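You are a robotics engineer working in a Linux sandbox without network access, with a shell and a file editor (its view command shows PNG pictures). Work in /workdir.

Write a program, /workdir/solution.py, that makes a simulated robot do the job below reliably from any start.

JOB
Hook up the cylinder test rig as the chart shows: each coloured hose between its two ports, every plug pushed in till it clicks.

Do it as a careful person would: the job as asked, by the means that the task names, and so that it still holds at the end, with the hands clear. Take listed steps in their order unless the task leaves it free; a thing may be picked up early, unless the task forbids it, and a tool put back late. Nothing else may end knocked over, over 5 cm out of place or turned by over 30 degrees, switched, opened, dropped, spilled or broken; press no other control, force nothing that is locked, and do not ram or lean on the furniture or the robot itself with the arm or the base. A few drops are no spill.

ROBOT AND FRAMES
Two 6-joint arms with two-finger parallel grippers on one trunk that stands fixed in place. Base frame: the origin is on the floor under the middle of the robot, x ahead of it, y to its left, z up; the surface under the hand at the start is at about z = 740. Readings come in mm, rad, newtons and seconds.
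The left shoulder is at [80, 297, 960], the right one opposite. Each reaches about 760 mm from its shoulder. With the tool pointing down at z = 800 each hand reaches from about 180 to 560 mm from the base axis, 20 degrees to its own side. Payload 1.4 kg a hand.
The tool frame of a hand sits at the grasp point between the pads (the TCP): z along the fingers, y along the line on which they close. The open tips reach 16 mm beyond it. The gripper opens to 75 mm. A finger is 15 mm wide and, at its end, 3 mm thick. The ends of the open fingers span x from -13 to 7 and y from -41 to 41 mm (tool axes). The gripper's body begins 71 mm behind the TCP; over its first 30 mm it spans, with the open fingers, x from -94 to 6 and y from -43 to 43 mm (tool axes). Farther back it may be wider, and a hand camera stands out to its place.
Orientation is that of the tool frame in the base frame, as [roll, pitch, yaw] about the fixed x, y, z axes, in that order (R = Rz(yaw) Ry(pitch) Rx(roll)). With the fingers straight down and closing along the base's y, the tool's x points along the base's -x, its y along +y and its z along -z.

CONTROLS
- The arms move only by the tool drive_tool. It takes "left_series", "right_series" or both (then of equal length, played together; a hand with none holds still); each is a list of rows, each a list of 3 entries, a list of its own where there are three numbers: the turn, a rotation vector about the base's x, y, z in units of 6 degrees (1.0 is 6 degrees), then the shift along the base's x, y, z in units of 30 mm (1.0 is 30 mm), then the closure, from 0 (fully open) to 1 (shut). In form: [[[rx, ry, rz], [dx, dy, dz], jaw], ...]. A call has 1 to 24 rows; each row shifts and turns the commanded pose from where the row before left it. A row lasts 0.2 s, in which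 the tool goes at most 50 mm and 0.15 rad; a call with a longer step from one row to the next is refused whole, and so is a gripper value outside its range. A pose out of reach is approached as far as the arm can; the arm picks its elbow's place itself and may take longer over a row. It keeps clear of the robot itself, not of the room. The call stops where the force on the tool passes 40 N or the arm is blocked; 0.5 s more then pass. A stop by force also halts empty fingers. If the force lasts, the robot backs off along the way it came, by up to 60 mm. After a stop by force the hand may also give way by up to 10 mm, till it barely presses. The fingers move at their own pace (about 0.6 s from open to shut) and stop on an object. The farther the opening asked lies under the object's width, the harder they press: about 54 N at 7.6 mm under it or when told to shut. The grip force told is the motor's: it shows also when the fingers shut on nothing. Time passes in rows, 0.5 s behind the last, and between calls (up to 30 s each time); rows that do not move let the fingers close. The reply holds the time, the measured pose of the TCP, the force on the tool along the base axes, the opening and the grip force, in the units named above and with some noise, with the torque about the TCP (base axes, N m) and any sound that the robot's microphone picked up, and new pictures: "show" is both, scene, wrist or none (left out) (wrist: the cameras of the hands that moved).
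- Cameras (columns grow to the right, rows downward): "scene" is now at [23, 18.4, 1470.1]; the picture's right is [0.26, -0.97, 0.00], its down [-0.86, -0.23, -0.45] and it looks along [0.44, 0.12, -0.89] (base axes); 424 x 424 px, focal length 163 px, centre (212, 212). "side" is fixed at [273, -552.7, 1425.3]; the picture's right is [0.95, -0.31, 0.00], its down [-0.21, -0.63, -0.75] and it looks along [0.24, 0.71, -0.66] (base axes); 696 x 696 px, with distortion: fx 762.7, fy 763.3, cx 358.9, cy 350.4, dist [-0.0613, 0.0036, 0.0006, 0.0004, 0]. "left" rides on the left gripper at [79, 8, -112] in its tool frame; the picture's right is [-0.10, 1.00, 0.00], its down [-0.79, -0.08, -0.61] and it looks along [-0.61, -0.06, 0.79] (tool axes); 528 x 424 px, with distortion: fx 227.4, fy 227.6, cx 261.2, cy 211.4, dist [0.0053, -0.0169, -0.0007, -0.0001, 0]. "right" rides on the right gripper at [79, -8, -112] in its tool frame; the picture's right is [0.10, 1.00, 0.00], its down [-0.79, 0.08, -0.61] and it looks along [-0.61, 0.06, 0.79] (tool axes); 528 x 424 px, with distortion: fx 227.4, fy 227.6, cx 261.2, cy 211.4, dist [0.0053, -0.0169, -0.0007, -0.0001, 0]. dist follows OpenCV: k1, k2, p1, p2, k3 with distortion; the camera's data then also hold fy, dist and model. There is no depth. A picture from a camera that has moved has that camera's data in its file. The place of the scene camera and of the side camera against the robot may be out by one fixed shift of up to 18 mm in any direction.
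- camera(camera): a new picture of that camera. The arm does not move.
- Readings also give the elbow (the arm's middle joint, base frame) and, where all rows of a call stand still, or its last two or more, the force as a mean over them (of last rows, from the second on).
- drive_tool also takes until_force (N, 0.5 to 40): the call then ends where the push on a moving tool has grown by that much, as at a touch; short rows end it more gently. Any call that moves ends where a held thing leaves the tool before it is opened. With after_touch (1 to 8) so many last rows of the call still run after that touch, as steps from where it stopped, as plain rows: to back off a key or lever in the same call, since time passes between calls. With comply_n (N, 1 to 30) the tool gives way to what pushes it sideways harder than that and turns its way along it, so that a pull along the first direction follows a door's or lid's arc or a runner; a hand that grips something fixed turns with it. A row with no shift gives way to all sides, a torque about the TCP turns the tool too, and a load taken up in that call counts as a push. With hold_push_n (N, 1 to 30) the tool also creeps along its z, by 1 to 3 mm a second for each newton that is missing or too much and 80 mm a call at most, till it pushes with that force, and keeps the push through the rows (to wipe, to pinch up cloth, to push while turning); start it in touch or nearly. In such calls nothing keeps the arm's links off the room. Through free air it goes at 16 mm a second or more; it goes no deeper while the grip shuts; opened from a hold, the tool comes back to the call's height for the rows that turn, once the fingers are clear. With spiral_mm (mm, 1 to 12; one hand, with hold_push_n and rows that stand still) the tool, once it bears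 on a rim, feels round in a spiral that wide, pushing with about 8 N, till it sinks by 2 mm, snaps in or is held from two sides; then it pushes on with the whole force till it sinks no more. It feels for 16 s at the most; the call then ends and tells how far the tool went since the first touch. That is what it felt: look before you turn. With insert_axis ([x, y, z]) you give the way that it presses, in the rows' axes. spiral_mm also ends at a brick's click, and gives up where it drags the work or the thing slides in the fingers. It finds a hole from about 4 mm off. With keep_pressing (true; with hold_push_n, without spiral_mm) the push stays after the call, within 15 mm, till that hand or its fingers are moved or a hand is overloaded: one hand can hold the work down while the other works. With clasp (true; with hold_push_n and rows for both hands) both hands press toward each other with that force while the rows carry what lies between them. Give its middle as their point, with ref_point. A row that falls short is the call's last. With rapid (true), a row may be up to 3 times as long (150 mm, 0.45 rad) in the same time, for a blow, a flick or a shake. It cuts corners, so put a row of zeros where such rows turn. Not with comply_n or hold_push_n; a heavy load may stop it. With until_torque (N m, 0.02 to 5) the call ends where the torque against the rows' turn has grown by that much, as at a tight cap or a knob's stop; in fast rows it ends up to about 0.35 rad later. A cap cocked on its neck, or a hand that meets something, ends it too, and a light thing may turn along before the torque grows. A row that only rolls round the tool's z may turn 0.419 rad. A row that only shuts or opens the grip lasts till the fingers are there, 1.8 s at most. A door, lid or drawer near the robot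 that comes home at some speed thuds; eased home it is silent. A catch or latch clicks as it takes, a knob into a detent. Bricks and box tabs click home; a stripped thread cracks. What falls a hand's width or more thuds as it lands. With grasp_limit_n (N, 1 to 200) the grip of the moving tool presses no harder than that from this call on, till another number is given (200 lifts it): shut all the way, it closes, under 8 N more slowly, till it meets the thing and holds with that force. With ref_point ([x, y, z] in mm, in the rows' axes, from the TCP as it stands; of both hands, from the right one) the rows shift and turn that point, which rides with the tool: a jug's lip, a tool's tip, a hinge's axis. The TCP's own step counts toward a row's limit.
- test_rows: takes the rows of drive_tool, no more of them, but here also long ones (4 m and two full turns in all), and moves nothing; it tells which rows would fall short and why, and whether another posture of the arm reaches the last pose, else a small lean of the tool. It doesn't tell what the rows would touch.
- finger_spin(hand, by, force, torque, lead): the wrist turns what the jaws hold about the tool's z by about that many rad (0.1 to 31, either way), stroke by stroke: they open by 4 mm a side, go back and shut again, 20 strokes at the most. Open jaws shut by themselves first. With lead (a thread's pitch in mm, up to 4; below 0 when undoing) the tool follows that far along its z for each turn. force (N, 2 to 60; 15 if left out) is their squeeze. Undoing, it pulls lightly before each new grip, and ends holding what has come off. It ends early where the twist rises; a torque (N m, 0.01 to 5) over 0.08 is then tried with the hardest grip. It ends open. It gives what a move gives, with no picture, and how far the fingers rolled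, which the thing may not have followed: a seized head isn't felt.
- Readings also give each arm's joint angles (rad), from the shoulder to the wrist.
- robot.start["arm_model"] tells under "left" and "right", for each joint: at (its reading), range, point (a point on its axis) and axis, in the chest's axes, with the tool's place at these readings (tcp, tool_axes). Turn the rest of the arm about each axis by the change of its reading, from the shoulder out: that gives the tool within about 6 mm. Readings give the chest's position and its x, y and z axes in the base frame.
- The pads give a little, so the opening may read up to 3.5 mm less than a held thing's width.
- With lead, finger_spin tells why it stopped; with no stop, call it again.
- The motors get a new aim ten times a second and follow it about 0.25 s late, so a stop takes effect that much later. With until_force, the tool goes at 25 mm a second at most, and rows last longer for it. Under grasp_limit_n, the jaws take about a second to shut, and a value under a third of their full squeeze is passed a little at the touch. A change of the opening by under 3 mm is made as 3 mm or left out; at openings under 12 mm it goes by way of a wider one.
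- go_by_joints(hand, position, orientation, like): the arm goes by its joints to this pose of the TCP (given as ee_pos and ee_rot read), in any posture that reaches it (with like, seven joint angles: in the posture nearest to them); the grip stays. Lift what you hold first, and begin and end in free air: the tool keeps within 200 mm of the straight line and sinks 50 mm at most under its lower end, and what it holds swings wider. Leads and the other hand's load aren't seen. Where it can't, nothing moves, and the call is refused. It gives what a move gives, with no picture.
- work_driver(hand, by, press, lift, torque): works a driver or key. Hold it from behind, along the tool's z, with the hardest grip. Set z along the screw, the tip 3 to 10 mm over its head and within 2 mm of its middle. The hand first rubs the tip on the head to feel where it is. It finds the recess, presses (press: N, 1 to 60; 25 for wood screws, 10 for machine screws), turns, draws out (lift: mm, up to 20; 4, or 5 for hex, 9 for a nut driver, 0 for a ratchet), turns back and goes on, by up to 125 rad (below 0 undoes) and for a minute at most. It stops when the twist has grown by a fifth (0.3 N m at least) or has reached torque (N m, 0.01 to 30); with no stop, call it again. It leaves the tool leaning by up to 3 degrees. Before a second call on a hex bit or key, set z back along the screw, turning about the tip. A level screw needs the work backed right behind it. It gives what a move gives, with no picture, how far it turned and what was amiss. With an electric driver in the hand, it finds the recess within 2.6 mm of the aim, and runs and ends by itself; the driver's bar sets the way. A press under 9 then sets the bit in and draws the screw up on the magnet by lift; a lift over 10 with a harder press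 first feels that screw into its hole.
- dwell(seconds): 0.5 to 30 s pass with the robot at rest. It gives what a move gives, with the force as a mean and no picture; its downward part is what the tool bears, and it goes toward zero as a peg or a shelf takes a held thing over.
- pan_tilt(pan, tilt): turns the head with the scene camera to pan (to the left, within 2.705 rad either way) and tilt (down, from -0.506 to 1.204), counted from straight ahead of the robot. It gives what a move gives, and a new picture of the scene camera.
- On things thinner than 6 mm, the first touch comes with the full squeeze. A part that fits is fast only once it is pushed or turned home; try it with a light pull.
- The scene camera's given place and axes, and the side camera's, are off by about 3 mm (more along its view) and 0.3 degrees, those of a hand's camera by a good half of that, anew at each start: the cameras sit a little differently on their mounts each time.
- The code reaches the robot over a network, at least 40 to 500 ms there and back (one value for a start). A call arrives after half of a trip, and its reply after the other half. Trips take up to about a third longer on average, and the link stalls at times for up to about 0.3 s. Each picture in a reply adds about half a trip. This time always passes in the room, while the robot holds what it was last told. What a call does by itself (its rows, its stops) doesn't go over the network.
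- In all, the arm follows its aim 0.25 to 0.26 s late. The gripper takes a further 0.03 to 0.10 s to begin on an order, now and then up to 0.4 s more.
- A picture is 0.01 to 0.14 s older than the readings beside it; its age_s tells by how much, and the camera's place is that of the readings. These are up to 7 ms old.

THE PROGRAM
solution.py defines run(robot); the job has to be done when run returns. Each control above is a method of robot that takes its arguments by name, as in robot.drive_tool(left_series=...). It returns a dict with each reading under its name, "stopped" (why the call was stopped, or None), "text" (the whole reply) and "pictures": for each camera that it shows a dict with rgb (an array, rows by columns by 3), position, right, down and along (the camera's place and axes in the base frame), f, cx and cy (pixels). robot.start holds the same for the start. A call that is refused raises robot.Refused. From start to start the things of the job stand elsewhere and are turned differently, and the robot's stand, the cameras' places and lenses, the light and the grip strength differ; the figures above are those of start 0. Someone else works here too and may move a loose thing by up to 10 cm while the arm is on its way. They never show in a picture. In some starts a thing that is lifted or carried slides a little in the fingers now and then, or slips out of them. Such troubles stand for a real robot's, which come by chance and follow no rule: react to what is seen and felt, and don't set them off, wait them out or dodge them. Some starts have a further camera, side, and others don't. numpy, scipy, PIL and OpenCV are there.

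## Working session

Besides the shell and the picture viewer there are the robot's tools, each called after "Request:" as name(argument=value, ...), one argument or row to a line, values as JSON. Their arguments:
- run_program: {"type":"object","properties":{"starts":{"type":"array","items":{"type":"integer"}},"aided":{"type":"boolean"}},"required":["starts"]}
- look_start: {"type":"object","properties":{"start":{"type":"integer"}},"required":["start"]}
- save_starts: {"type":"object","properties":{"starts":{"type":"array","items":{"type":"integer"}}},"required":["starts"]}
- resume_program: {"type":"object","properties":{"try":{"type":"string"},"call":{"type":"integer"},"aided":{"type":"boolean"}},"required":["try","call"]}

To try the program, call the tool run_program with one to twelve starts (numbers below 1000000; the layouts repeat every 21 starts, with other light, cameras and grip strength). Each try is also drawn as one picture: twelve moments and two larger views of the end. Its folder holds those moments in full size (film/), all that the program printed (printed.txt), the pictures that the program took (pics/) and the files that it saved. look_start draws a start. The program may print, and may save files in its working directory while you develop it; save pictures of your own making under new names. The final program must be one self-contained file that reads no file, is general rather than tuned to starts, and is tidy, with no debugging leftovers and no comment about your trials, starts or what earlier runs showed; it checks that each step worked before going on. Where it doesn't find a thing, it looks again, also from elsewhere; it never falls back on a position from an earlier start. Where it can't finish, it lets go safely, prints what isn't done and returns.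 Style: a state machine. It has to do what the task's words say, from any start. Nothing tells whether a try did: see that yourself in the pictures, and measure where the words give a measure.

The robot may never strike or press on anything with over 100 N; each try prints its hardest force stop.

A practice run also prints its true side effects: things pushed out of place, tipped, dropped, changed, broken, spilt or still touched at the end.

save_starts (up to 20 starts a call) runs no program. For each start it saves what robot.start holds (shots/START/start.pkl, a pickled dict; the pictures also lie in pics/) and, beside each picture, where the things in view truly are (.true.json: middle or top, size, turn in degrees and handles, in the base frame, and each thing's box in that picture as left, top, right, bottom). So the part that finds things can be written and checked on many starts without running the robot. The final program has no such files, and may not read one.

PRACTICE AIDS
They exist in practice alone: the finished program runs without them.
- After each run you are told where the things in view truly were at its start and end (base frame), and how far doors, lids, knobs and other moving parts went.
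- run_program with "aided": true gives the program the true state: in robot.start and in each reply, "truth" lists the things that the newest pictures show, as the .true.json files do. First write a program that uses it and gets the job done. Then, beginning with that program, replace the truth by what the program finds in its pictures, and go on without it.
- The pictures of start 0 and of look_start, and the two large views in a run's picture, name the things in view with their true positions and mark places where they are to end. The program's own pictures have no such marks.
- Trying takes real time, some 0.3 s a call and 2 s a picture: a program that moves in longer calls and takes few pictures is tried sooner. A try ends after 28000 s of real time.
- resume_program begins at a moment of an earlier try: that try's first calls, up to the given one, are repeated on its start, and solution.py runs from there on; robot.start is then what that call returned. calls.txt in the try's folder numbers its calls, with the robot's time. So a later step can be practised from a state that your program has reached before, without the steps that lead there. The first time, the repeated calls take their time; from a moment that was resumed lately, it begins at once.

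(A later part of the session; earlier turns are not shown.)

Request:
run_program(
  starts=[214915,906803,150069,680699,895719,305433,302200,706202,768071,702034,215300,651419],
)

```text
start 214915: the program ran to its end; ended at 991 s after 474 calls; force stops 0; side effects: none; picture: runs/054_start214915/film.png
truly, at the start (base frame, mm): red air hose middle [339.0, 100.0, 744.0]; red hose plug middle [278.0, 243.0, 747.0], turned -160.0 degrees; red hose plug middle [399.0, -44.0, 749.0], turned 9.0 degrees; yellow air hose middle [476.0, 101.0, 746.0]; yellow hose plug middle [419.0, 246.0, 747.0], turned 25.0 degrees; yellow hose plug middle [524.0, -47.0, 748.0], turned -167.0 degrees; green air hose middle [361.0, -12.0, 747.0]; green hose plug middle [372.0, 143.0, 748.0], turned -2.0 degrees; green hose plug middle [356.0, -168.0, 748.0], turned 175.0 degrees; blue air hose middle [446.0, 79.0, 744.0]; blue hose plug middle [515.0, 289.0, 747.0], turned -20.0 degrees; blue hose plug middle [385.0, -133.0, 748.0], turned 169.0 degrees; teal mailer right inner wall middle [383.0, 456.0, 741.0], turned to 0.0 degrees (shut 90.0, open 0.0); teal mailer right wall top middle [383.0, 485.0, 741.0], turned to 0.0 degrees (shut 90.0, open 0.0); steel tyre middle [453.0, -320.0, 752.0], turned -90.0 degrees; teal mailer right front ear middle [301.0, 520.0, 741.0], turned to -0.0 degrees (shut 90.0, open 0.0)
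truly, at the end (base frame, mm): red air hose middle [435.0, 275.0, 775.0]; red hose plug middle [519.0, 310.0, 782.0], turned -99.0 degrees; red hose plug middle [519.0, 230.0, 782.0], turned 88.0 degrees; yellow air hose middle [435.0, 140.0, 773.0]; yellow hose plug middle [519.0, 175.0, 782.0], turned -98.0 degrees; yellow hose plug middle [519.0, 95.0, 782.0], turned -78.0 degrees; green air hose middle [435.0, -36.0, 773.0]; green hose plug middle [519.0, -1.0, 782.0], turned 100.0 degrees; green hose plug middle [519.0, -81.0, 782.0], turned -79.0 degrees; blue air hose middle [416.0, -62.0, 762.0]; blue hose plug middle [519.0, 47.0, 782.0], turned 97.0 degrees; blue hose plug middle [519.0, -181.0, 782.0], turned 5.0 degrees; teal mailer right front ear middle [301.0, 520.0, 741.0], turned to -0.0 degrees (shut 90.0, open 0.0); teal mailer right outer wall middle [383.0, 515.0, 741.0], turned to -0.0 degrees (shut 90.0, open 0.0); teal mailer right wall top middle [383.0, 485.0, 741.0], turned to 0.0 degrees (shut 90.0, open 0.0); teal mailer right inner wall middle [383.0, 456.0, 741.0], turned to 0.0 degrees (shut 90.0, open 0.0)
truly, parts that move: teal mailer right inner wall turns from 90 (shut) to 0 (open) degrees: 0 at the start, 0 to 0 on the way, 0 at the end; teal mailer right wall top turns from 90 (shut) to 0 (open) degrees: 0 at the start, 0 to 0 on the way, 0 at the end; teal mailer right front ear turns from 90 (shut) to 0 (open) degrees: -0 at the start, -0 to -0 on the way, -0 at the end; teal mailer right outer wall turns from 90 (shut) to 0 (open) degrees: -0 at the start, -0 to -0 on the way, -0 at the end; teal mailer right back ear turns from 90 (shut) to 0 (open) degrees: 0 at the start, 0 to 0 on the way, 0 at the end; teal mailer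 right lid wing turns from 90 (shut) to 0 (open) degrees: 0 at the start, 0 to 0 on the way, 0 at the end
Step "plug" failed: the blue plug is not seen in the fingers

start 906803: the program ran to its end; ended at 852 s after 489 calls; force stops 0; side effects: none; picture: runs/054_start906803/film.png
truly, at the start (base frame, mm): red air hose middle [464.0, 155.0, 746.0]; red hose plug middle [419.0, 305.0, 747.0], turned -167.0 degrees; red hose plug middle [517.0, 8.0, 748.0], turned 39.0 degrees; yellow air hose middle [500.0, 66.0, 746.0]; yellow hose plug middle [501.0, 222.0, 748.0], turned 0.0 degrees; yellow hose plug middle [510.0, -90.0, 748.0], turned -177.0 degrees; green air hose middle [359.0, -126.0, 744.0]; green hose plug middle [342.0, 29.0, 747.0], turned -176.0 degrees; green hose plug middle [376.0, -281.0, 747.0], turned 6.0 degrees; blue air hose middle [472.0, -25.0, 744.0]; blue hose plug middle [426.0, 191.0, 747.0], turned 9.0 degrees; blue hose plug middle [519.0, -241.0, 747.0], turned 10.0 degrees; teal mailer right front ear middle [301.0, 470.0, 741.0], turned to -0.0 degrees (shut 90.0, open 0.0); teal mailer front wall middle [300.0, 585.0, 741.0], turned to 0.0 degrees (shut 90.0, open 0.0); teal mailer right outer wall middle [383.0, 465.0, 741.0], turned to -0.0 degrees (shut 90.0, open 0.0); teal mailer right wall top middle [383.0, 435.0, 741.0], turned to 0.0 degrees (shut 90.0, open 0.0)
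truly, at the end (base frame, mm): red air hose middle [435.0, 225.0, 773.0]; red hose plug middle [519.0, 260.0, 782.0], turned -128.0 degrees; red hose plug middle [519.0, 180.0, 781.0], turned 81.0 degrees; yellow air hose middle [436.0, 84.0, 775.0]; yellow hose plug middle [519.0, 126.0, 782.0], turned 95.0 degrees; yellow hose plug middle [519.0, 45.0, 782.0], turned -47.0 degrees; green air hose middle [435.0, -85.0, 773.0]; green hose plug middle [519.0, -51.0, 782.0], turned 117.0 degrees; green hose plug middle [519.0, -131.0, 782.0], turned -86.0 degrees; blue air hose middle [416.0, -112.0, 763.0]; blue hose plug middle [519.0, -3.0, 782.0], turned -91.0 degrees; blue hose plug middle [519.0, -231.0, 782.0], turned -88.0 degrees; teal mailer right front ear middle [301.0, 470.0, 741.0], turned to -0.0 degrees (shut 90.0, open 0.0); teal mailer front wall middle [300.0, 585.0, 741.0], turned to 0.0 degrees (shut 90.0, open 0.0); flanged inner race middle [398.0, -450.0, 758.0], turned -90.0 degrees; teal mailer right outer wall middle [383.0, 465.0, 741.0], turned to -0.0 degrees (shut 90.0, open 0.0)
truly, parts that move: teal mailer right front ear turns from 90 (shut) to 0 (open) degrees: -0 at the start, -0 to -0 on the way, -0 at the end; teal mailer front wall turns from 90 (shut) to 0 (open) degrees: 0 at the start, 0 to 0 on the way, 0 at the end; teal mailer right outer wall turns from 90 (shut) to 0 (open) degrees: -0 at the start, -0 to -0 on the way, -0 at the end; teal mailer right wall top turns from 90 (shut) to 0 (open) degrees: 0 at the start, 0 to 0 on the way, 0 at the end; teal mailer right inner wall turns from 90 (shut) to 0 (open) degrees: 0 at the start, 0 to 0 on the way, 0 at the end; teal mailer right back ear turns from 90 (shut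) to 0 (open) degrees: 0 at the start, 0 to 0 on the way, 0 at the end
Step "plug" failed: no room to take the yellow hose

start 150069: the program ran to its end; ended at 1140 s after 522 calls; force stops 0; side effects: none; picture: runs/054_start150069/film.png
truly, at the start (base frame, mm): red air hose middle [296.0, 5.0, 744.0]; red hose plug middle [245.0, 153.0, 747.0], turned 13.0 degrees; red hose plug middle [348.0, -142.0, 747.0], turned 16.0 degrees; yellow air hose middle [403.0, -181.0, 747.0]; yellow hose plug middle [332.0, -42.0, 748.0], turned -154.0 degrees; yellow hose plug middle [455.0, -327.0, 747.0], turned 19.0 degrees; green air hose middle [256.0, -189.0, 744.0]; green hose plug middle [220.0, -37.0, 747.0], turned -169.0 degrees; green hose plug middle [292.0, -341.0, 747.0], turned 13.0 degrees; blue air hose middle [409.0, -147.0, 744.0]; blue hose plug middle [461.0, 68.0, 747.0], turned -16.0 degrees; blue hose plug middle [358.0, -362.0, 747.0], turned -26.0 degrees; steel tyre middle [403.0, -470.0, 752.0], turned -90.0 degrees; teal mailer right inner wall middle [333.0, 306.0, 741.0], turned to 0.0 degrees (shut 90.0, open 0.0); teal mailer right wall top middle [333.0, 335.0, 741.0], turned to 0.0 degrees (shut 90.0, open 0.0); flanged inner race middle [348.0, -550.0, 758.0], turned -90.0 degrees
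truly, at the end (base frame, mm): red air hose middle [385.0, 125.0, 774.0]; red hose plug middle [469.0, 160.0, 782.0], turned -95.0 degrees; red hose plug middle [469.0, 80.0, 782.0], turned 82.0 degrees; yellow air hose middle [385.0, -19.0, 779.0]; yellow hose plug middle [469.0, 25.0, 782.0], turned -90.0 degrees; yellow hose plug middle [469.0, -55.0, 782.0], turned -91.0 degrees; green air hose middle [385.0, -185.0, 773.0]; green hose plug middle [469.0, -151.0, 782.0], turned 96.0 degrees; green hose plug middle [469.0, -231.0, 782.0], turned 81.0 degrees; blue air hose middle [366.0, -211.0, 762.0]; blue hose plug middle [469.0, -103.0, 782.0], turned -121.0 degrees; blue hose plug middle [469.0, -331.0, 782.0], turned -71.0 degrees; teal mailer middle [333.0, 485.0, 741.0], turned -90.0 degrees; flanged inner race middle [348.0, -550.0, 758.0], turned -90.0 degrees; teal mailer front wall middle [250.0, 485.0, 741.0], turned to 0.0 degrees (shut 90.0, open 0.0); teal mailer left outer wall middle [333.0, 605.0, 741.0], turned to -0.0 degrees (shut 90.0, open 0.0)
truly, parts that move: teal mailer right inner wall turns from 90 (shut) to 0 (open) degrees: 0 at the start, 0 to 0 on the way, 0 at the end; teal mailer right wall top turns from 90 (shut) to 0 (open) degrees: 0 at the start, 0 to 0 on the way, 0 at the end; teal mailer front wall turns from 90 (shut) to 0 (open) degrees: 0 at the start, 0 to 0 on the way, 0 at the end; teal mailer back wall turns from 90 (shut) to 0 (open) degrees: -0 at the start, -0 to -0 on the way, -0 at the end; teal mailer right outer wall turns from 90 (shut) to 0 (open) degrees: -0 at the start, -0 to -0 on the way, -0 at the end; teal mailer left outer wall turns from 90 (shut) to 0 (open) degrees: -0 at the start, -0 to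 -0 on the way, -0 at the end; teal mailer right front ear turns from 90 (shut) to 0 (open) degrees: -0 at the start, -0 to -0 on the way, -0 at the end; teal mailer left front ear turns from 90 (shut) to 0 (open) degrees: -0 at the start, -0 to -0 on the way, -0 at the end
Step "plug" failed: stopped in row 7 (right hand): the held thing left the tool; the commanded pose is now the measured one

start 680699: the program ran to its end; ended at 902 s after 488 calls; force stops 1, the hardest at 40 N; side effects: none; picture: runs/054_start680699/film.png
truly, at the start (base frame, mm): red air hose middle [380.0, 21.0, 744.0]; red hose plug middle [357.0, 175.0, 747.0], turned -173.0 degrees; red hose plug middle [415.0, -131.0, 747.0], turned 16.0 degrees; yellow air hose middle [491.0, -13.0, 744.0]; yellow hose plug middle [471.0, 142.0, 747.0], turned 7.0 degrees; yellow hose plug middle [510.0, -168.0, 747.0], turned -173.0 degrees; green air hose middle [456.0, -142.0, 744.0]; green hose plug middle [441.0, 14.0, 747.0], turned -179.0 degrees; green hose plug middle [471.0, -297.0, 747.0], turned 6.0 degrees; blue air hose middle [379.0, -109.0, 746.0]; blue hose plug middle [446.0, 100.0, 748.0], turned -18.0 degrees; blue hose plug middle [356.0, -327.0, 747.0], turned -178.0 degrees; teal mailer right inner wall middle [383.0, 356.0, 741.0], turned to 0.0 degrees (shut 90.0, open 0.0); teal mailer right wall top middle [383.0, 385.0, 741.0], turned to 0.0 degrees (shut 90.0, open 0.0); steel tyre middle [453.0, -420.0, 752.0], turned -90.0 degrees; teal mailer right front ear middle [301.0, 420.0, 741.0], turned to -0.0 degrees (shut 90.0, open 0.0)
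truly, at the end (base frame, mm): red air hose middle [435.0, 175.0, 773.0]; red hose plug middle [519.0, 210.0, 782.0], turned -119.0 degrees; red hose plug middle [519.0, 130.0, 782.0], turned 81.0 degrees; yellow air hose middle [435.0, 38.0, 775.0]; yellow hose plug middle [519.0, 75.0, 782.0], turned 90.0 degrees; yellow hose plug middle [519.0, -5.0, 782.0], turned 89.0 degrees; green air hose middle [435.0, -136.0, 773.0]; green hose plug middle [519.0, -101.0, 782.0], turned -96.0 degrees; green hose plug middle [519.0, -181.0, 782.0], turned -87.0 degrees; blue air hose middle [416.0, -162.0, 763.0]; blue hose plug middle [519.0, -53.0, 782.0], turned -101.0 degrees; blue hose plug middle [519.0, -281.0, 782.0], turned -87.0 degrees; teal mailer front wall middle [300.0, 535.0, 741.0], turned to 0.0 degrees (shut 90.0, open 0.0); teal mailer middle [383.0, 535.0, 741.0], turned -90.0 degrees; teal mailer right front ear middle [301.0, 420.0, 741.0], turned to -0.0 degrees (shut 90.0, open 0.0); flanged inner race middle [398.0, -500.0, 758.0], turned -90.0 degrees
truly, parts that move: teal mailer right inner wall turns from 90 (shut) to 0 (open) degrees: 0 at the start, 0 to 0 on the way, 0 at the end; teal mailer right wall top turns from 90 (shut) to 0 (open) degrees: 0 at the start, 0 to 0 on the way, 0 at the end; teal mailer right front ear turns from 90 (shut) to 0 (open) degrees: -0 at the start, -0 to -0 on the way, -0 at the end; teal mailer front wall turns from 90 (shut) to 0 (open) degrees: 0 at the start, 0 to 0 on the way, 0 at the end; teal mailer right outer wall turns from 90 (shut) to 0 (open) degrees: -0 at the start, -0 to -0 on the way, -0 at the end; teal mailer right back ear turns from 90 (shut) to 0 (open) degrees: 0 at the start, 0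 to 0 on the way, 0 at the end; teal mailer left front ear turns from 90 (shut) to 0 (open) degrees: -0 at the start, -0 to -0 on the way, -0 at the end
Step "drag" failed: stopped in row 1 (right hand): the force on the tool passed its limit at 40 N (the readings are from after the stop); the commanded pose is now the measured one

start 895719: the program ran to its end; ended at 810 s after 461 calls; force stops 0; side effects: none; picture: runs/054_start895719/film.png
truly, at the start (base frame, mm): red air hose middle [439.0, 187.0, 744.0]; red hose plug middle [431.0, 343.0, 747.0], turned 3.0 degrees; red hose plug middle [443.0, 31.0, 747.0], turned 180.0 degrees; yellow air hose middle [371.0, 27.0, 744.0]; yellow hose plug middle [406.0, 179.0, 747.0], turned -11.0 degrees; yellow hose plug middle [322.0, -120.0, 747.0], turned 157.0 degrees; green air hose middle [255.0, -26.0, 744.0]; green hose plug middle [286.0, 127.0, 747.0], turned 164.0 degrees; green hose plug middle [225.0, -179.0, 747.0], turned -11.0 degrees; blue air hose middle [346.0, 76.0, 747.0]; blue hose plug middle [331.0, 290.0, 748.0], turned 170.0 degrees; blue hose plug middle [437.0, -120.0, 747.0], turned 40.0 degrees; steel tyre middle [403.0, -370.0, 752.0], turned -90.0 degrees; teal mailer right inner wall middle [333.0, 406.0, 741.0], turned to 0.0 degrees (shut 90.0, open 0.0); teal mailer right wall top middle [333.0, 435.0, 741.0], turned to 0.0 degrees (shut 90.0, open 0.0); flanged inner race middle [348.0, -450.0, 758.0], turned -90.0 degrees
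truly, at the end (base frame, mm): red air hose middle [385.0, 225.0, 773.0]; red hose plug middle [469.0, 260.0, 782.0], turned 99.0 degrees; red hose plug middle [468.0, 180.0, 781.0], turned 83.0 degrees; yellow air hose middle [385.0, 90.0, 774.0]; yellow hose plug middle [469.0, 125.0, 782.0], turned -93.0 degrees; yellow hose plug middle [469.0, 45.0, 782.0], turned 85.0 degrees; green air hose middle [385.0, -86.0, 773.0]; green hose plug middle [469.0, -51.0, 782.0], turned -99.0 degrees; green hose plug middle [469.0, -131.0, 782.0], turned -89.0 degrees; blue air hose middle [366.0, -111.0, 764.0]; blue hose plug middle [469.0, -3.0, 782.0], turned -100.0 degrees; blue hose plug middle [469.0, -231.0, 782.0], turned -74.0 degrees; teal mailer right outer wall middle [333.0, 465.0, 741.0], turned to -0.0 degrees (shut 90.0, open 0.0); teal mailer right front ear middle [251.0, 470.0, 741.0], turned to -0.0 degrees (shut 90.0, open 0.0); flanged inner race middle [348.0, -450.0, 758.0], turned -90.0 degrees; teal mailer middle [333.0, 585.0, 741.0], turned -90.0 degrees
truly, parts that move: teal mailer right inner wall turns from 90 (shut) to 0 (open) degrees: 0 at the start, 0 to 0 on the way, 0 at the end; teal mailer right wall top turns from 90 (shut) to 0 (open) degrees: 0 at the start, 0 to 0 on the way, 0 at the end; teal mailer right outer wall turns from 90 (shut) to 0 (open) degrees: -0 at the start, -0 to -0 on the way, -0 at the end; teal mailer right front ear turns from 90 (shut) to 0 (open) degrees: -0 at the start, -0 to -0 on the way, -0 at the end; teal mailer right back ear turns from 90 (shut) to 0 (open) degrees: 0 at the start, 0 to 0 on the way, 0 at the end; teal mailer front wall turns from 90 (shut) to 0 (open) degrees: 0 at the start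, 0 to 0 on the way, 0 at the end

start 305433: the program ran to its end; ended at 787 s after 450 calls; force stops 0; side effects: none; picture: runs/054_start305433/film.png
truly, at the start (base frame, mm): red air hose middle [374.0, 38.0, 744.0]; red hose plug middle [359.0, 193.0, 747.0], turned 6.0 degrees; red hose plug middle [389.0, -117.0, 747.0], turned 7.0 degrees; yellow air hose middle [468.0, 59.0, 746.0]; yellow hose plug middle [476.0, 215.0, 747.0], turned 177.0 degrees; yellow hose plug middle [449.0, -96.0, 748.0], turned 8.0 degrees; green air hose middle [302.0, 15.0, 744.0]; green hose plug middle [285.0, 170.0, 747.0], turned -176.0 degrees; green hose plug middle [318.0, -140.0, 747.0], turned 6.0 degrees; blue air hose middle [462.0, -53.0, 744.0]; blue hose plug middle [410.0, 162.0, 747.0], turned 13.0 degrees; blue hose plug middle [510.0, -268.0, 747.0], turned -162.0 degrees; teal mailer right inner wall middle [383.0, 406.0, 741.0], turned to 0.0 degrees (shut 90.0, open 0.0); teal mailer right wall top middle [383.0, 435.0, 741.0], turned to 0.0 degrees (shut 90.0, open 0.0); steel tyre middle [453.0, -370.0, 752.0], turned -90.0 degrees; teal mailer right front ear middle [301.0, 470.0, 741.0], turned to -0.0 degrees (shut 90.0, open 0.0)
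truly, at the end (base frame, mm): red air hose middle [435.0, 225.0, 773.0]; red hose plug middle [519.0, 261.0, 782.0], turned -103.0 degrees; yellow air hose middle [435.0, 89.0, 773.0]; yellow hose plug middle [519.0, 125.0, 782.0], turned 92.0 degrees; yellow hose plug middle [519.0, 45.0, 781.0], turned 86.0 degrees; green air hose middle [435.0, -86.0, 774.0]; green hose plug middle [519.0, -51.0, 782.0], turned 91.0 degrees; green hose plug middle [519.0, -131.0, 782.0], turned 88.0 degrees; blue air hose middle [416.0, -112.0, 763.0]; blue hose plug middle [519.0, -3.0, 782.0], turned -96.0 degrees; blue hose plug middle [519.0, -231.0, 782.0], turned -87.0 degrees; teal mailer right front ear middle [301.0, 470.0, 741.0], turned to -0.0 degrees (shut 90.0, open 0.0); teal mailer front wall middle [300.0, 585.0, 741.0], turned to 0.0 degrees (shut 90.0, open 0.0); flanged inner race middle [398.0, -450.0, 758.0], turned -90.0 degrees; teal mailer right outer wall middle [383.0, 465.0, 741.0], turned to -0.0 degrees (shut 90.0, open 0.0); teal mailer middle [383.0, 585.0, 741.0], turned -90.0 degrees
truly, parts that move: teal mailer right inner wall turns from 90 (shut) to 0 (open) degrees: 0 at the start, 0 to 0 on the way, 0 at the end; teal mailer right wall top turns from 90 (shut) to 0 (open) degrees: 0 at the start, 0 to 0 on the way, 0 at the end; teal mailer right front ear turns from 90 (shut) to 0 (open) degrees: -0 at the start, -0 to -0 on the way, -0 at the end; teal mailer front wall turns from 90 (shut) to 0 (open) degrees: 0 at the start, 0 to 0 on the way, 0 at the end; teal mailer right outer wall turns from 90 (shut) to 0 (open) degrees: -0 at the start, -0 to -0 on the way, -0 at the end; teal mailer right back ear turns from 90 (shut) to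 0 (open) degrees: 0 at the start, 0 to 0 on the way, 0 at the end
Step "plug" failed: a pose is out of reach of the right arm

start 302200: the program ran to its end; ended at 824 s after 462 calls; force stops 0; side effects: none; picture: runs/054_start302200/film.png
truly, at the start (base frame, mm): red air hose middle [397.0, 28.0, 744.0]; red hose plug middle [433.0, 180.0, 747.0], turned -13.0 degrees; red hose plug middle [360.0, -123.0, 747.0], turned -12.0 degrees; yellow air hose middle [481.0, -164.0, 744.0]; yellow hose plug middle [478.0, -8.0, 747.0], turned 1.0 degrees; yellow hose plug middle [484.0, -320.0, 747.0], turned -180.0 degrees; green air hose middle [289.0, -96.0, 744.0]; green hose plug middle [307.0, 59.0, 747.0], turned 171.0 degrees; green hose plug middle [271.0, -251.0, 747.0], turned -7.0 degrees; blue air hose middle [441.0, -80.0, 744.0]; blue hose plug middle [506.0, 131.0, 747.0], turned -18.0 degrees; blue hose plug middle [376.0, -291.0, 747.0], turned -18.0 degrees; steel tyre middle [453.0, -470.0, 752.0], turned -90.0 degrees; teal mailer right inner wall middle [383.0, 306.0, 741.0], turned to 0.0 degrees (shut 90.0, open 0.0); teal mailer right wall top middle [383.0, 335.0, 741.0], turned to 0.0 degrees (shut 90.0, open 0.0); flanged inner race middle [398.0, -550.0, 758.0], turned -90.0 degrees
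truly, at the end (base frame, mm): red air hose middle [435.0, 125.0, 773.0]; red hose plug middle [519.0, 160.0, 782.0], turned 101.0 degrees; red hose plug middle [519.0, 80.0, 782.0], turned 83.0 degrees; yellow air hose middle [434.0, -13.0, 776.0]; yellow hose plug middle [519.0, 25.0, 782.0], turned 90.0 degrees; yellow hose plug middle [519.0, -55.0, 782.0], turned 89.0 degrees; green air hose middle [434.0, -186.0, 774.0]; green hose plug middle [519.0, -151.0, 782.0], turned 91.0 degrees; green hose plug middle [519.0, -231.0, 782.0], turned 90.0 degrees; blue air hose middle [416.0, -212.0, 763.0]; blue hose plug middle [519.0, -103.0, 782.0], turned 97.0 degrees; blue hose plug middle [519.0, -331.0, 782.0], turned -81.0 degrees; teal mailer front wall middle [300.0, 485.0, 741.0], turned to 0.0 degrees (shut 90.0, open 0.0); teal mailer left front ear middle [301.0, 600.0, 741.0], turned to -0.0 degrees (shut 90.0, open 0.0); flanged inner race middle [398.0, -550.0, 758.0], turned -90.0 degrees; teal mailer middle [383.0, 485.0, 741.0], turned -90.0 degrees
truly, parts that move: teal mailer right inner wall turns from 90 (shut) to 0 (open) degrees: 0 at the start, 0 to 0 on the way, 0 at the end; teal mailer right wall top turns from 90 (shut) to 0 (open) degrees: 0 at the start, 0 to 0 on the way, 0 at the end; teal mailer front wall turns from 90 (shut) to 0 (open) degrees: 0 at the start, 0 to 0 on the way, 0 at the end; teal mailer left outer wall turns from 90 (shut) to 0 (open) degrees: -0 at the start, -0 to -0 on the way, -0 at the end; teal mailer left wall top turns from 90 (shut) to 0 (open) degrees: 0 at the start, 0 to 0 on the way, 0 at the end; teal mailer left front ear turns from 90 (shut) to 0 (open) degrees: -0 at the start, -0 to -0 on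 the way, -0 at the end; teal mailer right outer wall turns from 90 (shut) to 0 (open) degrees: -0 at the start, -0 to -0 on the way, -0 at the end; teal mailer right back ear turns from 90 (shut) to 0 (open) degrees: 0 at the start, 0 to 0 on the way, 0 at the end

start 706202: the program ran to its end; ended at 1002 s after 548 calls; force stops 1, the hardest at 40 N; side effects: none; picture: runs/054_start706202/film.png
truly, at the start (base frame, mm): red air hose middle [326.0, 204.0, 744.0]; red hose plug middle [333.0, 360.0, 747.0], turned -2.0 degrees; red hose plug middle [320.0, 48.0, 747.0], turned -1.0 degrees; yellow air hose middle [448.0, 197.0, 744.0]; yellow hose plug middle [420.0, 351.0, 747.0], turned -171.0 degrees; yellow hose plug middle [475.0, 44.0, 747.0], turned 9.0 degrees; green air hose middle [273.0, 113.0, 744.0]; green hose plug middle [220.0, 260.0, 747.0], turned -162.0 degrees; green hose plug middle [326.0, -34.0, 747.0], turned 20.0 degrees; blue air hose middle [466.0, 14.0, 746.0]; blue hose plug middle [462.0, 235.0, 748.0], turned 19.0 degrees; blue hose plug middle [479.0, -207.0, 747.0], turned -175.0 degrees; steel tyre middle [403.0, -270.0, 752.0], turned -90.0 degrees; teal mailer right inner wall middle [333.0, 506.0, 741.0], turned to 0.0 degrees (shut 90.0, open 0.0); teal mailer right wall top middle [333.0, 535.0, 741.0], turned to 0.0 degrees (shut 90.0, open 0.0); flanged inner race middle [348.0, -350.0, 758.0], turned -90.0 degrees
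truly, at the end (base frame, mm): red air hose middle [385.0, 325.0, 774.0]; red hose plug middle [469.0, 360.0, 782.0], turned 98.0 degrees; red hose plug middle [469.0, 280.0, 782.0], turned 88.0 degrees; yellow air hose middle [384.0, 180.0, 780.0]; yellow hose plug middle [468.0, 225.0, 782.0], turned 88.0 degrees; yellow hose plug middle [469.0, 145.0, 782.0], turned 92.0 degrees; green air hose middle [385.0, 14.0, 773.0]; green hose plug middle [469.0, 49.0, 782.0], turned 93.0 degrees; green hose plug middle [469.0, -31.0, 782.0], turned 78.0 degrees; blue air hose middle [366.0, -14.0, 765.0]; blue hose plug middle [469.0, 97.0, 782.0], turned -90.0 degrees; blue hose plug middle [469.0, -131.0, 782.0], turned -89.0 degrees; teal mailer right inner wall middle [333.0, 506.0, 741.0], turned to 0.0 degrees (shut 90.0, open 0.0); teal mailer right wall top middle [333.0, 535.0, 741.0], turned to 0.0 degrees (shut 90.0, open 0.0); teal mailer right outer wall middle [333.0, 565.0, 741.0], turned to -0.0 degrees (shut 90.0, open 0.0); teal mailer right front ear middle [251.0, 570.0, 741.0], turned to -0.0 degrees (shut 90.0, open 0.0)
truly, parts that move: teal mailer right inner wall turns from 90 (shut) to 0 (open) degrees: 0 at the start, 0 to 0 on the way, 0 at the end; teal mailer right wall top turns from 90 (shut) to 0 (open) degrees: 0 at the start, 0 to 0 on the way, 0 at the end; teal mailer right outer wall turns from 90 (shut) to 0 (open) degrees: -0 at the start, -0 to -0 on the way, -0 at the end; teal mailer right front ear turns from 90 (shut) to 0 (open) degrees: -0 at the start, -0 to -0 on the way, -0 at the end; teal mailer right back ear turns from 90 (shut) to 0 (open) degrees: 0 at the start, 0 to 0 on the way, 0 at the end
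Step "plug" failed: no room to take the green hose
Step "plug" failed: no room to take the green hose
Step "plug" failed: stopped in row 9 (left hand): the held thing left the tool; the commanded pose is now the measured one
Step "plug" failed: stopped in row 10 (left hand): the held thing left the tool; the commanded pose is now the measured one
Step "plug" failed: no room to take the red hose

start 768071: the program ran to its end; ended at 913 s after 505 calls; force stops 0; side effects: none; picture: runs/054_start768071/film.png
truly, at the start (base frame, mm): red air hose middle [390.0, 224.0, 744.0]; red hose plug middle [405.0, 379.0, 747.0], turned -5.0 degrees; red hose plug middle [376.0, 68.0, 747.0], turned -4.0 degrees; yellow air hose middle [497.0, 187.0, 744.0]; yellow hose plug middle [515.0, 342.0, 747.0], turned -7.0 degrees; yellow hose plug middle [479.0, 32.0, 747.0], turned 172.0 degrees; green air hose middle [312.0, 112.0, 744.0]; green hose plug middle [329.0, 267.0, 747.0], turned 172.0 degrees; green hose plug middle [296.0, -43.0, 747.0], turned -6.0 degrees; blue air hose middle [458.0, 28.0, 744.0]; blue hose plug middle [423.0, 246.0, 747.0], turned 8.0 degrees; blue hose plug middle [493.0, -190.0, 747.0], turned 9.0 degrees; steel tyre middle [453.0, -270.0, 752.0], turned -90.0 degrees; teal mailer right inner wall middle [383.0, 506.0, 741.0], turned to 0.0 degrees (shut 90.0, open 0.0); teal mailer right wall top middle [383.0, 535.0, 741.0], turned to 0.0 degrees (shut 90.0, open 0.0); flanged inner race middle [398.0, -350.0, 758.0], turned -90.0 degrees
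truly, at the end (base frame, mm): red air hose middle [435.0, 325.0, 774.0]; red hose plug middle [519.0, 360.0, 782.0], turned 107.0 degrees; red hose plug middle [519.0, 280.0, 782.0], turned 86.0 degrees; yellow air hose middle [435.0, 188.0, 775.0]; yellow hose plug middle [519.0, 225.0, 782.0], turned 90.0 degrees; yellow hose plug middle [519.0, 145.0, 782.0], turned 89.0 degrees; green air hose middle [435.0, 15.0, 774.0]; green hose plug middle [519.0, 49.0, 782.0], turned 100.0 degrees; green hose plug middle [519.0, -31.0, 782.0], turned -84.0 degrees; blue air hose middle [416.0, -11.0, 763.0]; blue hose plug middle [519.0, 97.0, 782.0], turned -96.0 degrees; blue hose plug middle [519.0, -131.0, 782.0], turned -82.0 degrees; teal mailer right front ear middle [301.0, 570.0, 741.0], turned to -0.0 degrees (shut 90.0, open 0.0); teal mailer right wall top middle [383.0, 535.0, 741.0], turned to 0.0 degrees (shut 90.0, open 0.0); teal mailer right inner wall middle [383.0, 506.0, 741.0], turned to 0.0 degrees (shut 90.0, open 0.0); teal mailer right outer wall middle [383.0, 565.0, 741.0], turned to -0.0 degrees (shut 90.0, open 0.0)
truly, parts that move: teal mailer right inner wall turns from 90 (shut) to 0 (open) degrees: 0 at the start, 0 to 0 on the way, 0 at the end; teal mailer right wall top turns from 90 (shut) to 0 (open) degrees: 0 at the start, 0 to 0 on the way, 0 at the end; teal mailer right front ear turns from 90 (shut) to 0 (open) degrees: -0 at the start, -0 to -0 on the way, -0 at the end; teal mailer right outer wall turns from 90 (shut) to 0 (open) degrees: -0 at the start, -0 to -0 on the way, -0 at the end; teal mailer right back ear turns from 90 (shut) to 0 (open) degrees: 0 at the start, 0 to 0 on the way, 0 at the end; teal mailer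 right lid wing turns from 90 (shut) to 0 (open) degrees: 0 at the start, 0 to 0 on the way, 0 at the end
Step "plug" failed: stopped in row 7 (right hand): the held thing left the tool; the commanded pose is now the measured one

start 702034: the program ran to its end; ended at 1306 s after 723 calls; force stops 0; side effects: none; picture: runs/054_start702034/film.png
truly, at the start (base frame, mm): red air hose middle [234.0, 77.0, 744.0]; red hose plug middle [270.0, 229.0, 747.0], turned -13.0 degrees; red hose plug middle [199.0, -75.0, 747.0], turned -12.0 degrees; yellow air hose middle [415.0, 101.0, 744.0]; yellow hose plug middle [417.0, 256.0, 747.0], turned -1.0 degrees; yellow hose plug middle [413.0, -56.0, 747.0], turned 179.0 degrees; green air hose middle [266.0, -59.0, 744.0]; green hose plug middle [256.0, 97.0, 747.0], turned -179.0 degrees; green hose plug middle [276.0, -214.0, 747.0], turned 4.0 degrees; blue air hose middle [347.0, 66.0, 744.0]; blue hose plug middle [377.0, 285.0, 747.0], turned -8.0 degrees; blue hose plug middle [318.0, -153.0, 747.0], turned -8.0 degrees; teal mailer right inner wall middle [283.0, 456.0, 741.0], turned to 0.0 degrees (shut 90.0, open 0.0); teal mailer right wall top middle [283.0, 485.0, 741.0], turned to 0.0 degrees (shut 90.0, open 0.0); steel tyre middle [353.0, -320.0, 752.0], turned -90.0 degrees; teal mailer right outer wall middle [283.0, 515.0, 741.0], turned to -0.0 degrees (shut 90.0, open 0.0)
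truly, at the end (base frame, mm): red air hose middle [336.0, 277.0, 774.0]; red hose plug middle [418.0, 311.0, 782.0], turned -89.0 degrees; red hose plug middle [419.0, 230.0, 782.0], turned 89.0 degrees; yellow air hose middle [334.0, 135.0, 778.0]; yellow hose plug middle [419.0, 175.0, 782.0], turned 90.0 degrees; yellow hose plug middle [419.0, 95.0, 782.0], turned 90.0 degrees; green air hose middle [335.0, -35.0, 773.0]; green hose plug middle [419.0, -1.0, 781.0], turned 96.0 degrees; green hose plug middle [419.0, -81.0, 782.0], turned 89.0 degrees; blue air hose middle [316.0, -62.0, 763.0]; blue hose plug middle [419.0, 47.0, 782.0], turned 92.0 degrees; blue hose plug middle [418.0, -181.0, 782.0], turned -72.0 degrees; teal mailer right outer wall middle [283.0, 515.0, 741.0], turned to -0.0 degrees (shut 90.0, open 0.0); teal mailer right wall top middle [283.0, 485.0, 741.0], turned to 0.0 degrees (shut 90.0, open 0.0); teal mailer right inner wall middle [283.0, 456.0, 741.0], turned to 0.0 degrees (shut 90.0, open 0.0); teal mailer right back ear middle [365.0, 521.0, 741.0], turned to 0.0 degrees (shut 90.0, open 0.0)
truly, parts that move: teal mailer right inner wall turns from 90 (shut) to 0 (open) degrees: 0 at the start, 0 to 0 on the way, 0 at the end; teal mailer right wall top turns from 90 (shut) to 0 (open) degrees: 0 at the start, 0 to 0 on the way, 0 at the end; teal mailer right outer wall turns from 90 (shut) to 0 (open) degrees: -0 at the start, -0 to -0 on the way, -0 at the end; teal mailer right back ear turns from 90 (shut) to 0 (open) degrees: 0 at the start, 0 to 0 on the way, 0 at the end; teal mailer right front ear turns from 90 (shut) to 0 (open) degrees: -0 at the start, -0 to -0 on the way, -0 at the end
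Step "drag" failed: stopped in row 11 (left hand): the held thing left the tool; the commanded pose is now the measured one
Step "plug" failed: the yellow hose is not where it was
Step "drag" failed: stopped in row 11 (left hand): the held thing left the tool; the commanded pose is now the measured one

start 215300: the program ran to its end; ended at 2244 s after 1113 calls; force stops 0; side effects: none; picture: runs/054_start215300/film.png
truly, at the start (base frame, mm): red air hose middle [232.0, 107.0, 744.0]; red hose plug middle [271.0, 259.0, 747.0], turned -15.0 degrees; red hose plug middle [194.0, -44.0, 747.0], turned -19.0 degrees; yellow air hose middle [389.0, 159.0, 746.0]; yellow hose plug middle [411.0, 314.0, 747.0], turned 172.0 degrees; yellow hose plug middle [358.0, 7.0, 748.0], turned 3.0 degrees; green air hose middle [188.0, 33.0, 744.0]; green hose plug middle [207.0, 187.0, 747.0], turned -8.0 degrees; green hose plug middle [168.0, -122.0, 747.0], turned -9.0 degrees; blue air hose middle [358.0, 118.0, 744.0]; blue hose plug middle [305.0, 332.0, 747.0], turned 13.0 degrees; blue hose plug middle [412.0, -97.0, 747.0], turned -163.0 degrees; teal mailer right inner wall middle [283.0, 456.0, 741.0], turned to 0.0 degrees (shut 90.0, open 0.0); steel tyre middle [353.0, -320.0, 752.0], turned -90.0 degrees; teal mailer right wall top middle [283.0, 485.0, 741.0], turned to 0.0 degrees (shut 90.0, open 0.0); teal mailer right outer wall middle [283.0, 515.0, 741.0], turned to -0.0 degrees (shut 90.0, open 0.0)
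truly, at the end (base frame, mm): red air hose middle [336.0, 277.0, 775.0]; red hose plug middle [418.0, 311.0, 782.0], turned -90.0 degrees; red hose plug middle [419.0, 230.0, 782.0], turned 89.0 degrees; yellow air hose middle [334.0, 137.0, 776.0]; yellow hose plug middle [418.0, 175.0, 782.0], turned 90.0 degrees; yellow hose plug middle [419.0, 95.0, 782.0], turned 90.0 degrees; green air hose middle [336.0, -37.0, 770.0]; green hose plug middle [419.0, 0.0, 782.0], turned 92.0 degrees; green hose plug middle [419.0, -81.0, 782.0], turned -82.0 degrees; blue air hose middle [316.0, -64.0, 763.0]; blue hose plug middle [419.0, 47.0, 782.0], turned -101.0 degrees; blue hose plug middle [419.0, -181.0, 782.0], turned -54.0 degrees; teal mailer right outer wall middle [283.0, 515.0, 741.0], turned to -0.0 degrees (shut 90.0, open 0.0); teal mailer right wall top middle [283.0, 485.0, 741.0], turned to 0.0 degrees (shut 90.0, open 0.0); teal mailer right back ear middle [365.0, 521.0, 741.0], turned to 0.0 degrees (shut 90.0, open 0.0); teal mailer right inner wall middle [283.0, 456.0, 741.0], turned to 0.0 degrees (shut 90.0, open 0.0)
truly, parts that move: teal mailer right inner wall turns from 90 (shut) to 0 (open) degrees: 0 at the start, 0 to 0 on the way, 0 at the end; teal mailer right wall top turns from 90 (shut) to 0 (open) degrees: 0 at the start, 0 to 0 on the way, 0 at the end; teal mailer right outer wall turns from 90 (shut) to 0 (open) degrees: -0 at the start, -0 to -0 on the way, -0 at the end; teal mailer right back ear turns from 90 (shut) to 0 (open) degrees: 0 at the start, 0 to 0 on the way, 0 at the end; teal mailer right front ear turns from 90 (shut) to 0 (open) degrees: -0 at the start, -0 to -0 on the way, -0 at the end
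Step "drag" failed: the yellow hose is not where it was
Step "drag" failed: the yellow hose is not where it was
Step "choose" failed: no way to take the green hose
Step "drag" failed: the yellow hose is not where it was
Step "drag" failed: stopped in row 5 (left hand): the held thing left the tool; the commanded pose is now the measured one
Step "choose" failed: no way to take the blue hose

start 651419: the program ran to its end; ended at 863 s after 508 calls; force stops 0; side effects: none; picture: runs/054_start651419/film.png
truly, at the start (base frame, mm): red air hose middle [239.0, 44.0, 744.0]; red hose plug middle [203.0, 196.0, 747.0], turned 15.0 degrees; red hose plug middle [265.0, -109.0, 747.0], turned -171.0 degrees; yellow air hose middle [391.0, -49.0, 744.0]; yellow hose plug middle [383.0, 106.0, 747.0], turned 3.0 degrees; yellow hose plug middle [399.0, -205.0, 747.0], turned -178.0 degrees; green air hose middle [237.0, -28.0, 746.0]; green hose plug middle [230.0, 128.0, 748.0], turned 21.0 degrees; green hose plug middle [251.0, -183.0, 748.0], turned -173.0 degrees; blue air hose middle [296.0, -59.0, 744.0]; blue hose plug middle [344.0, 157.0, 747.0], turned -15.0 degrees; blue hose plug middle [248.0, -275.0, 747.0], turned -14.0 degrees; steel tyre middle [353.0, -420.0, 752.0], turned -90.0 degrees; teal mailer right inner wall middle [283.0, 356.0, 741.0], turned to 0.0 degrees (shut 90.0, open 0.0); teal mailer right wall top middle [283.0, 385.0, 741.0], turned to 0.0 degrees (shut 90.0, open 0.0); flanged inner race middle [298.0, -500.0, 758.0], turned -90.0 degrees
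truly, at the end (base frame, mm): red air hose middle [335.0, 175.0, 774.0]; red hose plug middle [419.0, 210.0, 782.0], turned 105.0 degrees; red hose plug middle [419.0, 130.0, 782.0], turned 88.0 degrees; yellow air hose middle [335.0, 30.0, 779.0]; yellow hose plug middle [419.0, 75.0, 782.0], turned 89.0 degrees; yellow hose plug middle [419.0, -5.0, 782.0], turned -93.0 degrees; green air hose middle [335.0, -136.0, 774.0]; green hose plug middle [419.0, -101.0, 782.0], turned 89.0 degrees; green hose plug middle [419.0, -181.0, 782.0], turned 82.0 degrees; blue air hose middle [316.0, -162.0, 763.0]; blue hose plug middle [419.0, -53.0, 782.0], turned 99.0 degrees; blue hose plug middle [419.0, -281.0, 782.0], turned -76.0 degrees; flanged inner race middle [298.0, -500.0, 758.0], turned -90.0 degrees; teal mailer middle [283.0, 535.0, 741.0], turned -90.0 degrees; teal mailer back wall middle [366.0, 535.0, 741.0], turned to -0.0 degrees (shut 90.0, open 0.0); brass cage middle [398.0, -505.0, 749.0], turned -80.0 degrees
truly, parts that move: teal mailer right inner wall turns from 90 (shut) to 0 (open) degrees: 0 at the start, 0 to 0 on the way, 0 at the end; teal mailer right wall top turns from 90 (shut) to 0 (open) degrees: 0 at the start, 0 to 0 on the way, 0 at the end; teal mailer back wall turns from 90 (shut) to 0 (open) degrees: -0 at the start, -0 to -0 on the way, -0 at the end; teal mailer right outer wall turns from 90 (shut) to 0 (open) degrees: -0 at the start, -0 to -0 on the way, -0 at the end; teal mailer front wall turns from 90 (shut) to 0 (open) degrees: 0 at the start, 0 to 0 on the way, 0 at the end; teal mailer right back ear turns from 90 (shut) to 0 (open) degrees: 0 at the start, 0 to 0 on the way, 0 at the end
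```

```bash
cd /workdir/runs; python3 - <<'E'
import cv2,glob,numpy as np
def pics(d): return sorted(glob.glob(d+'/pics/*.png'),key=lambda s:int(s.split('/')[-1].split('_')[0]))
f=pics('054_start305433'); print([x.split('/')[-1] for x in f[-11:]])
ims=[]
for x in f[-9:-6]:
    im=cv2.imread(x)[::-1,::-1].copy(); cv2.putText(im,x.split('/')[-1],(5,20),0,.6,(0,0,255),2); ims.append(im)
cv2.imwrite('/workdir/w/v.png',np.hstack(ims))
f=pics('054_start680699'); print(' '.join(x.split('/')[-1][:-4].replace('_right','r').replace('_left','l') for x in f))
E
```

```text
['456_left.png', '478_left.png', '480_left.png', '482_left.png', '484_left.png', '487_right.png', '489_right.png', '491_right.png', '493_right.png', '495_right.png', '497_left.png']
000_scene 000l 000r 000_side 003l 006l 009l 011l 014l 019r 022r 025r 027r 030r 032r 035l 039r 060r 062l 067l 088l 090r 094r 110r 132r 134l 138r 153r 175r 177l 181l 200l 202r 205l 221l 239l 241r 246l 261l 282l 284r 288r 303r 325r 327l 330r 348r 350l 354r 371r 374r 376l 380r 395r 415r 417l 420l 437l 439r 442l 459l 479l 481r 485l 498l 519l 521l 523l 526r 528r 530r 532r 535r 537r 539l
```

View /workdir/w/v.png

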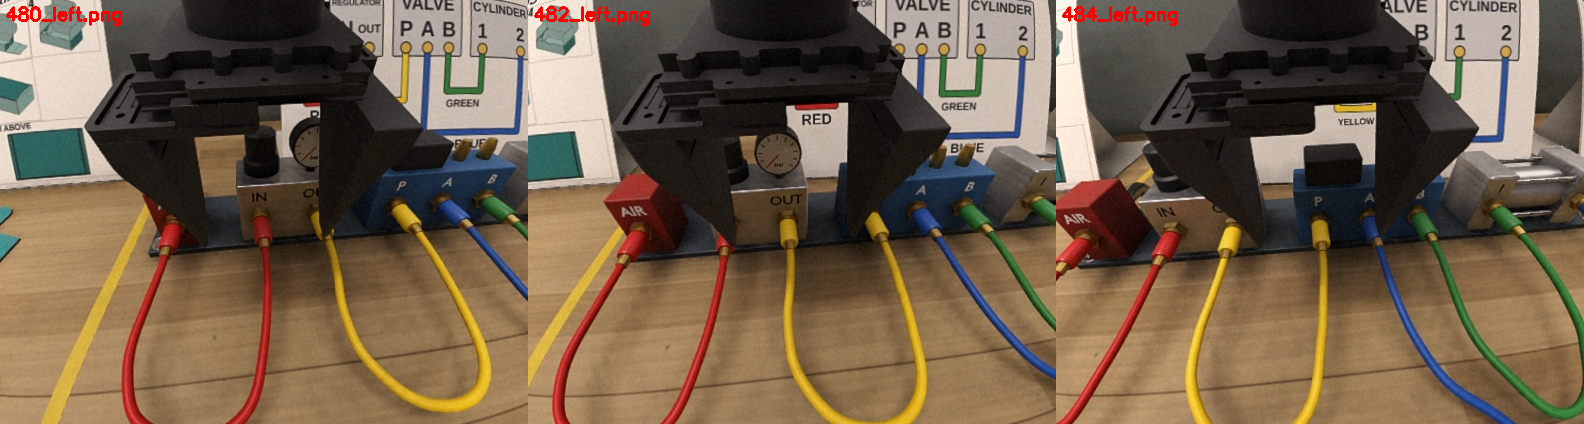

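```bash
cd /workdir && cmp solution.py old/final_054.py && echo same && python3 -m py_compile solution.py && wc -l solution.py && grep -nE "open\(|pickle|truth|imwrite|\.save\(|np\.load|import " solution.py; ls; ls -d */*680699* */*/*680699* 2>/dev/null
```

```text
same
1638 solution.py
7:from contextlib import suppress
8:from dataclasses import dataclass
9:from itertools import combinations, product
11:import cv2
12:import numpy as np
13:from scipy.sparse import coo_matrix
14:from scipy.sparse.csgraph import dijkstra
15:from scipy.spatial import cKDTree
16:from scipy.spatial.transform import Rotation
__pycache__
dev
old
pics
runs
shots
solution.py
src
start0
w
runs/054_start680699
```

```bash
cd /workdir && sed -n 1,90p solution.py
```

```text
"""Hooks up the cylinder test rig: four hoses, eight plugs, each pushed in till it snaps.

All planning is done in the bench frame, in mm: X points into the rig from the faces of its
blocks, Y to the left from port A, Z up from the table. A hand's pose is (x, y, z, yaw, pitch,
roll): its heading, how far the fingers point ahead, and how far it leans to its right.
"""
from contextlib import suppress
from dataclasses import dataclass
from itertools import combinations, product

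import cv2
import numpy as np
from scipy.sparse import coo_matrix
from scipy.sparse.csgraph import dijkstra
from scipy.spatial import cKDTree
from scipy.spatial.transform import Rotation

DEG = np.pi / 180
UP = np.array([0.0, 0.0, 1.0])


class Failed(Exception):
    """A step did not work out."""


# ---------------------------------------------------------------- geometry

def turn(vector):
    """The matrix of a rotation vector."""
    return Rotation.from_rotvec(vector).as_matrix()


def turn_of(matrix):
    """The rotation vector of a matrix."""
    return Rotation.from_matrix(matrix).as_rotvec()


def skew(v):
    return np.array([[0, -v[2], v[1]], [v[2], 0, -v[0]], [-v[1], v[0], 0]])


def norm(v):
    return np.linalg.norm(v, axis=-1)


def wrap(angle):
    return (angle + np.pi) % (2 * np.pi) - np.pi


def heading(yaw):
    return np.stack([np.cos(yaw), np.sin(yaw), 0 * yaw], -1)


def yaw_of(v):
    return np.arctan2(v[..., 1], v[..., 0])


def ramp(x, low, high):
    return np.clip((x - low) / (high - low), 0, 1)


def pose(x, y, z, yaw=0, pitch=30, roll=0):
    """A hand's pose from angles in degrees."""
    return np.array([x, y, z, yaw * DEG, pitch * DEG, roll * DEG])


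def raised(hand_pose, by):
    """The pose moved up along the lean of the hand."""
    yaw, roll = hand_pose[3], hand_pose[5]
    return hand_pose + by * np.array([np.sin(roll) * np.sin(yaw), -np.sin(roll) * np.cos(yaw), np.cos(roll), 0, 0, 0])


def tool_axes(poses):
    """The tool frames of hand poses."""
    angles = np.asarray(poses)[..., [3, 5, 4]] * [1, 1, -1]
    return Rotation.from_euler('ZXY', angles).as_matrix() * [-1, 1, -1]


def pose_of(position, axes):
    yaw, roll, dip = Rotation.from_matrix(axes * [-1, 1, -1]).as_euler('ZXY')
    return np.r_[position, yaw, -dip, roll]


def resample(line, step):
    """Points at equal distances along a polyline."""
    run = np.r_[0, np.cumsum(norm(np.diff(line, axis=0)))]
    at = np.linspace(0, run[-1], max(2, int(run[-1] / step) + 1))
    return np.stack([np.interp(at, run, column) for column in line.T], 1)
```

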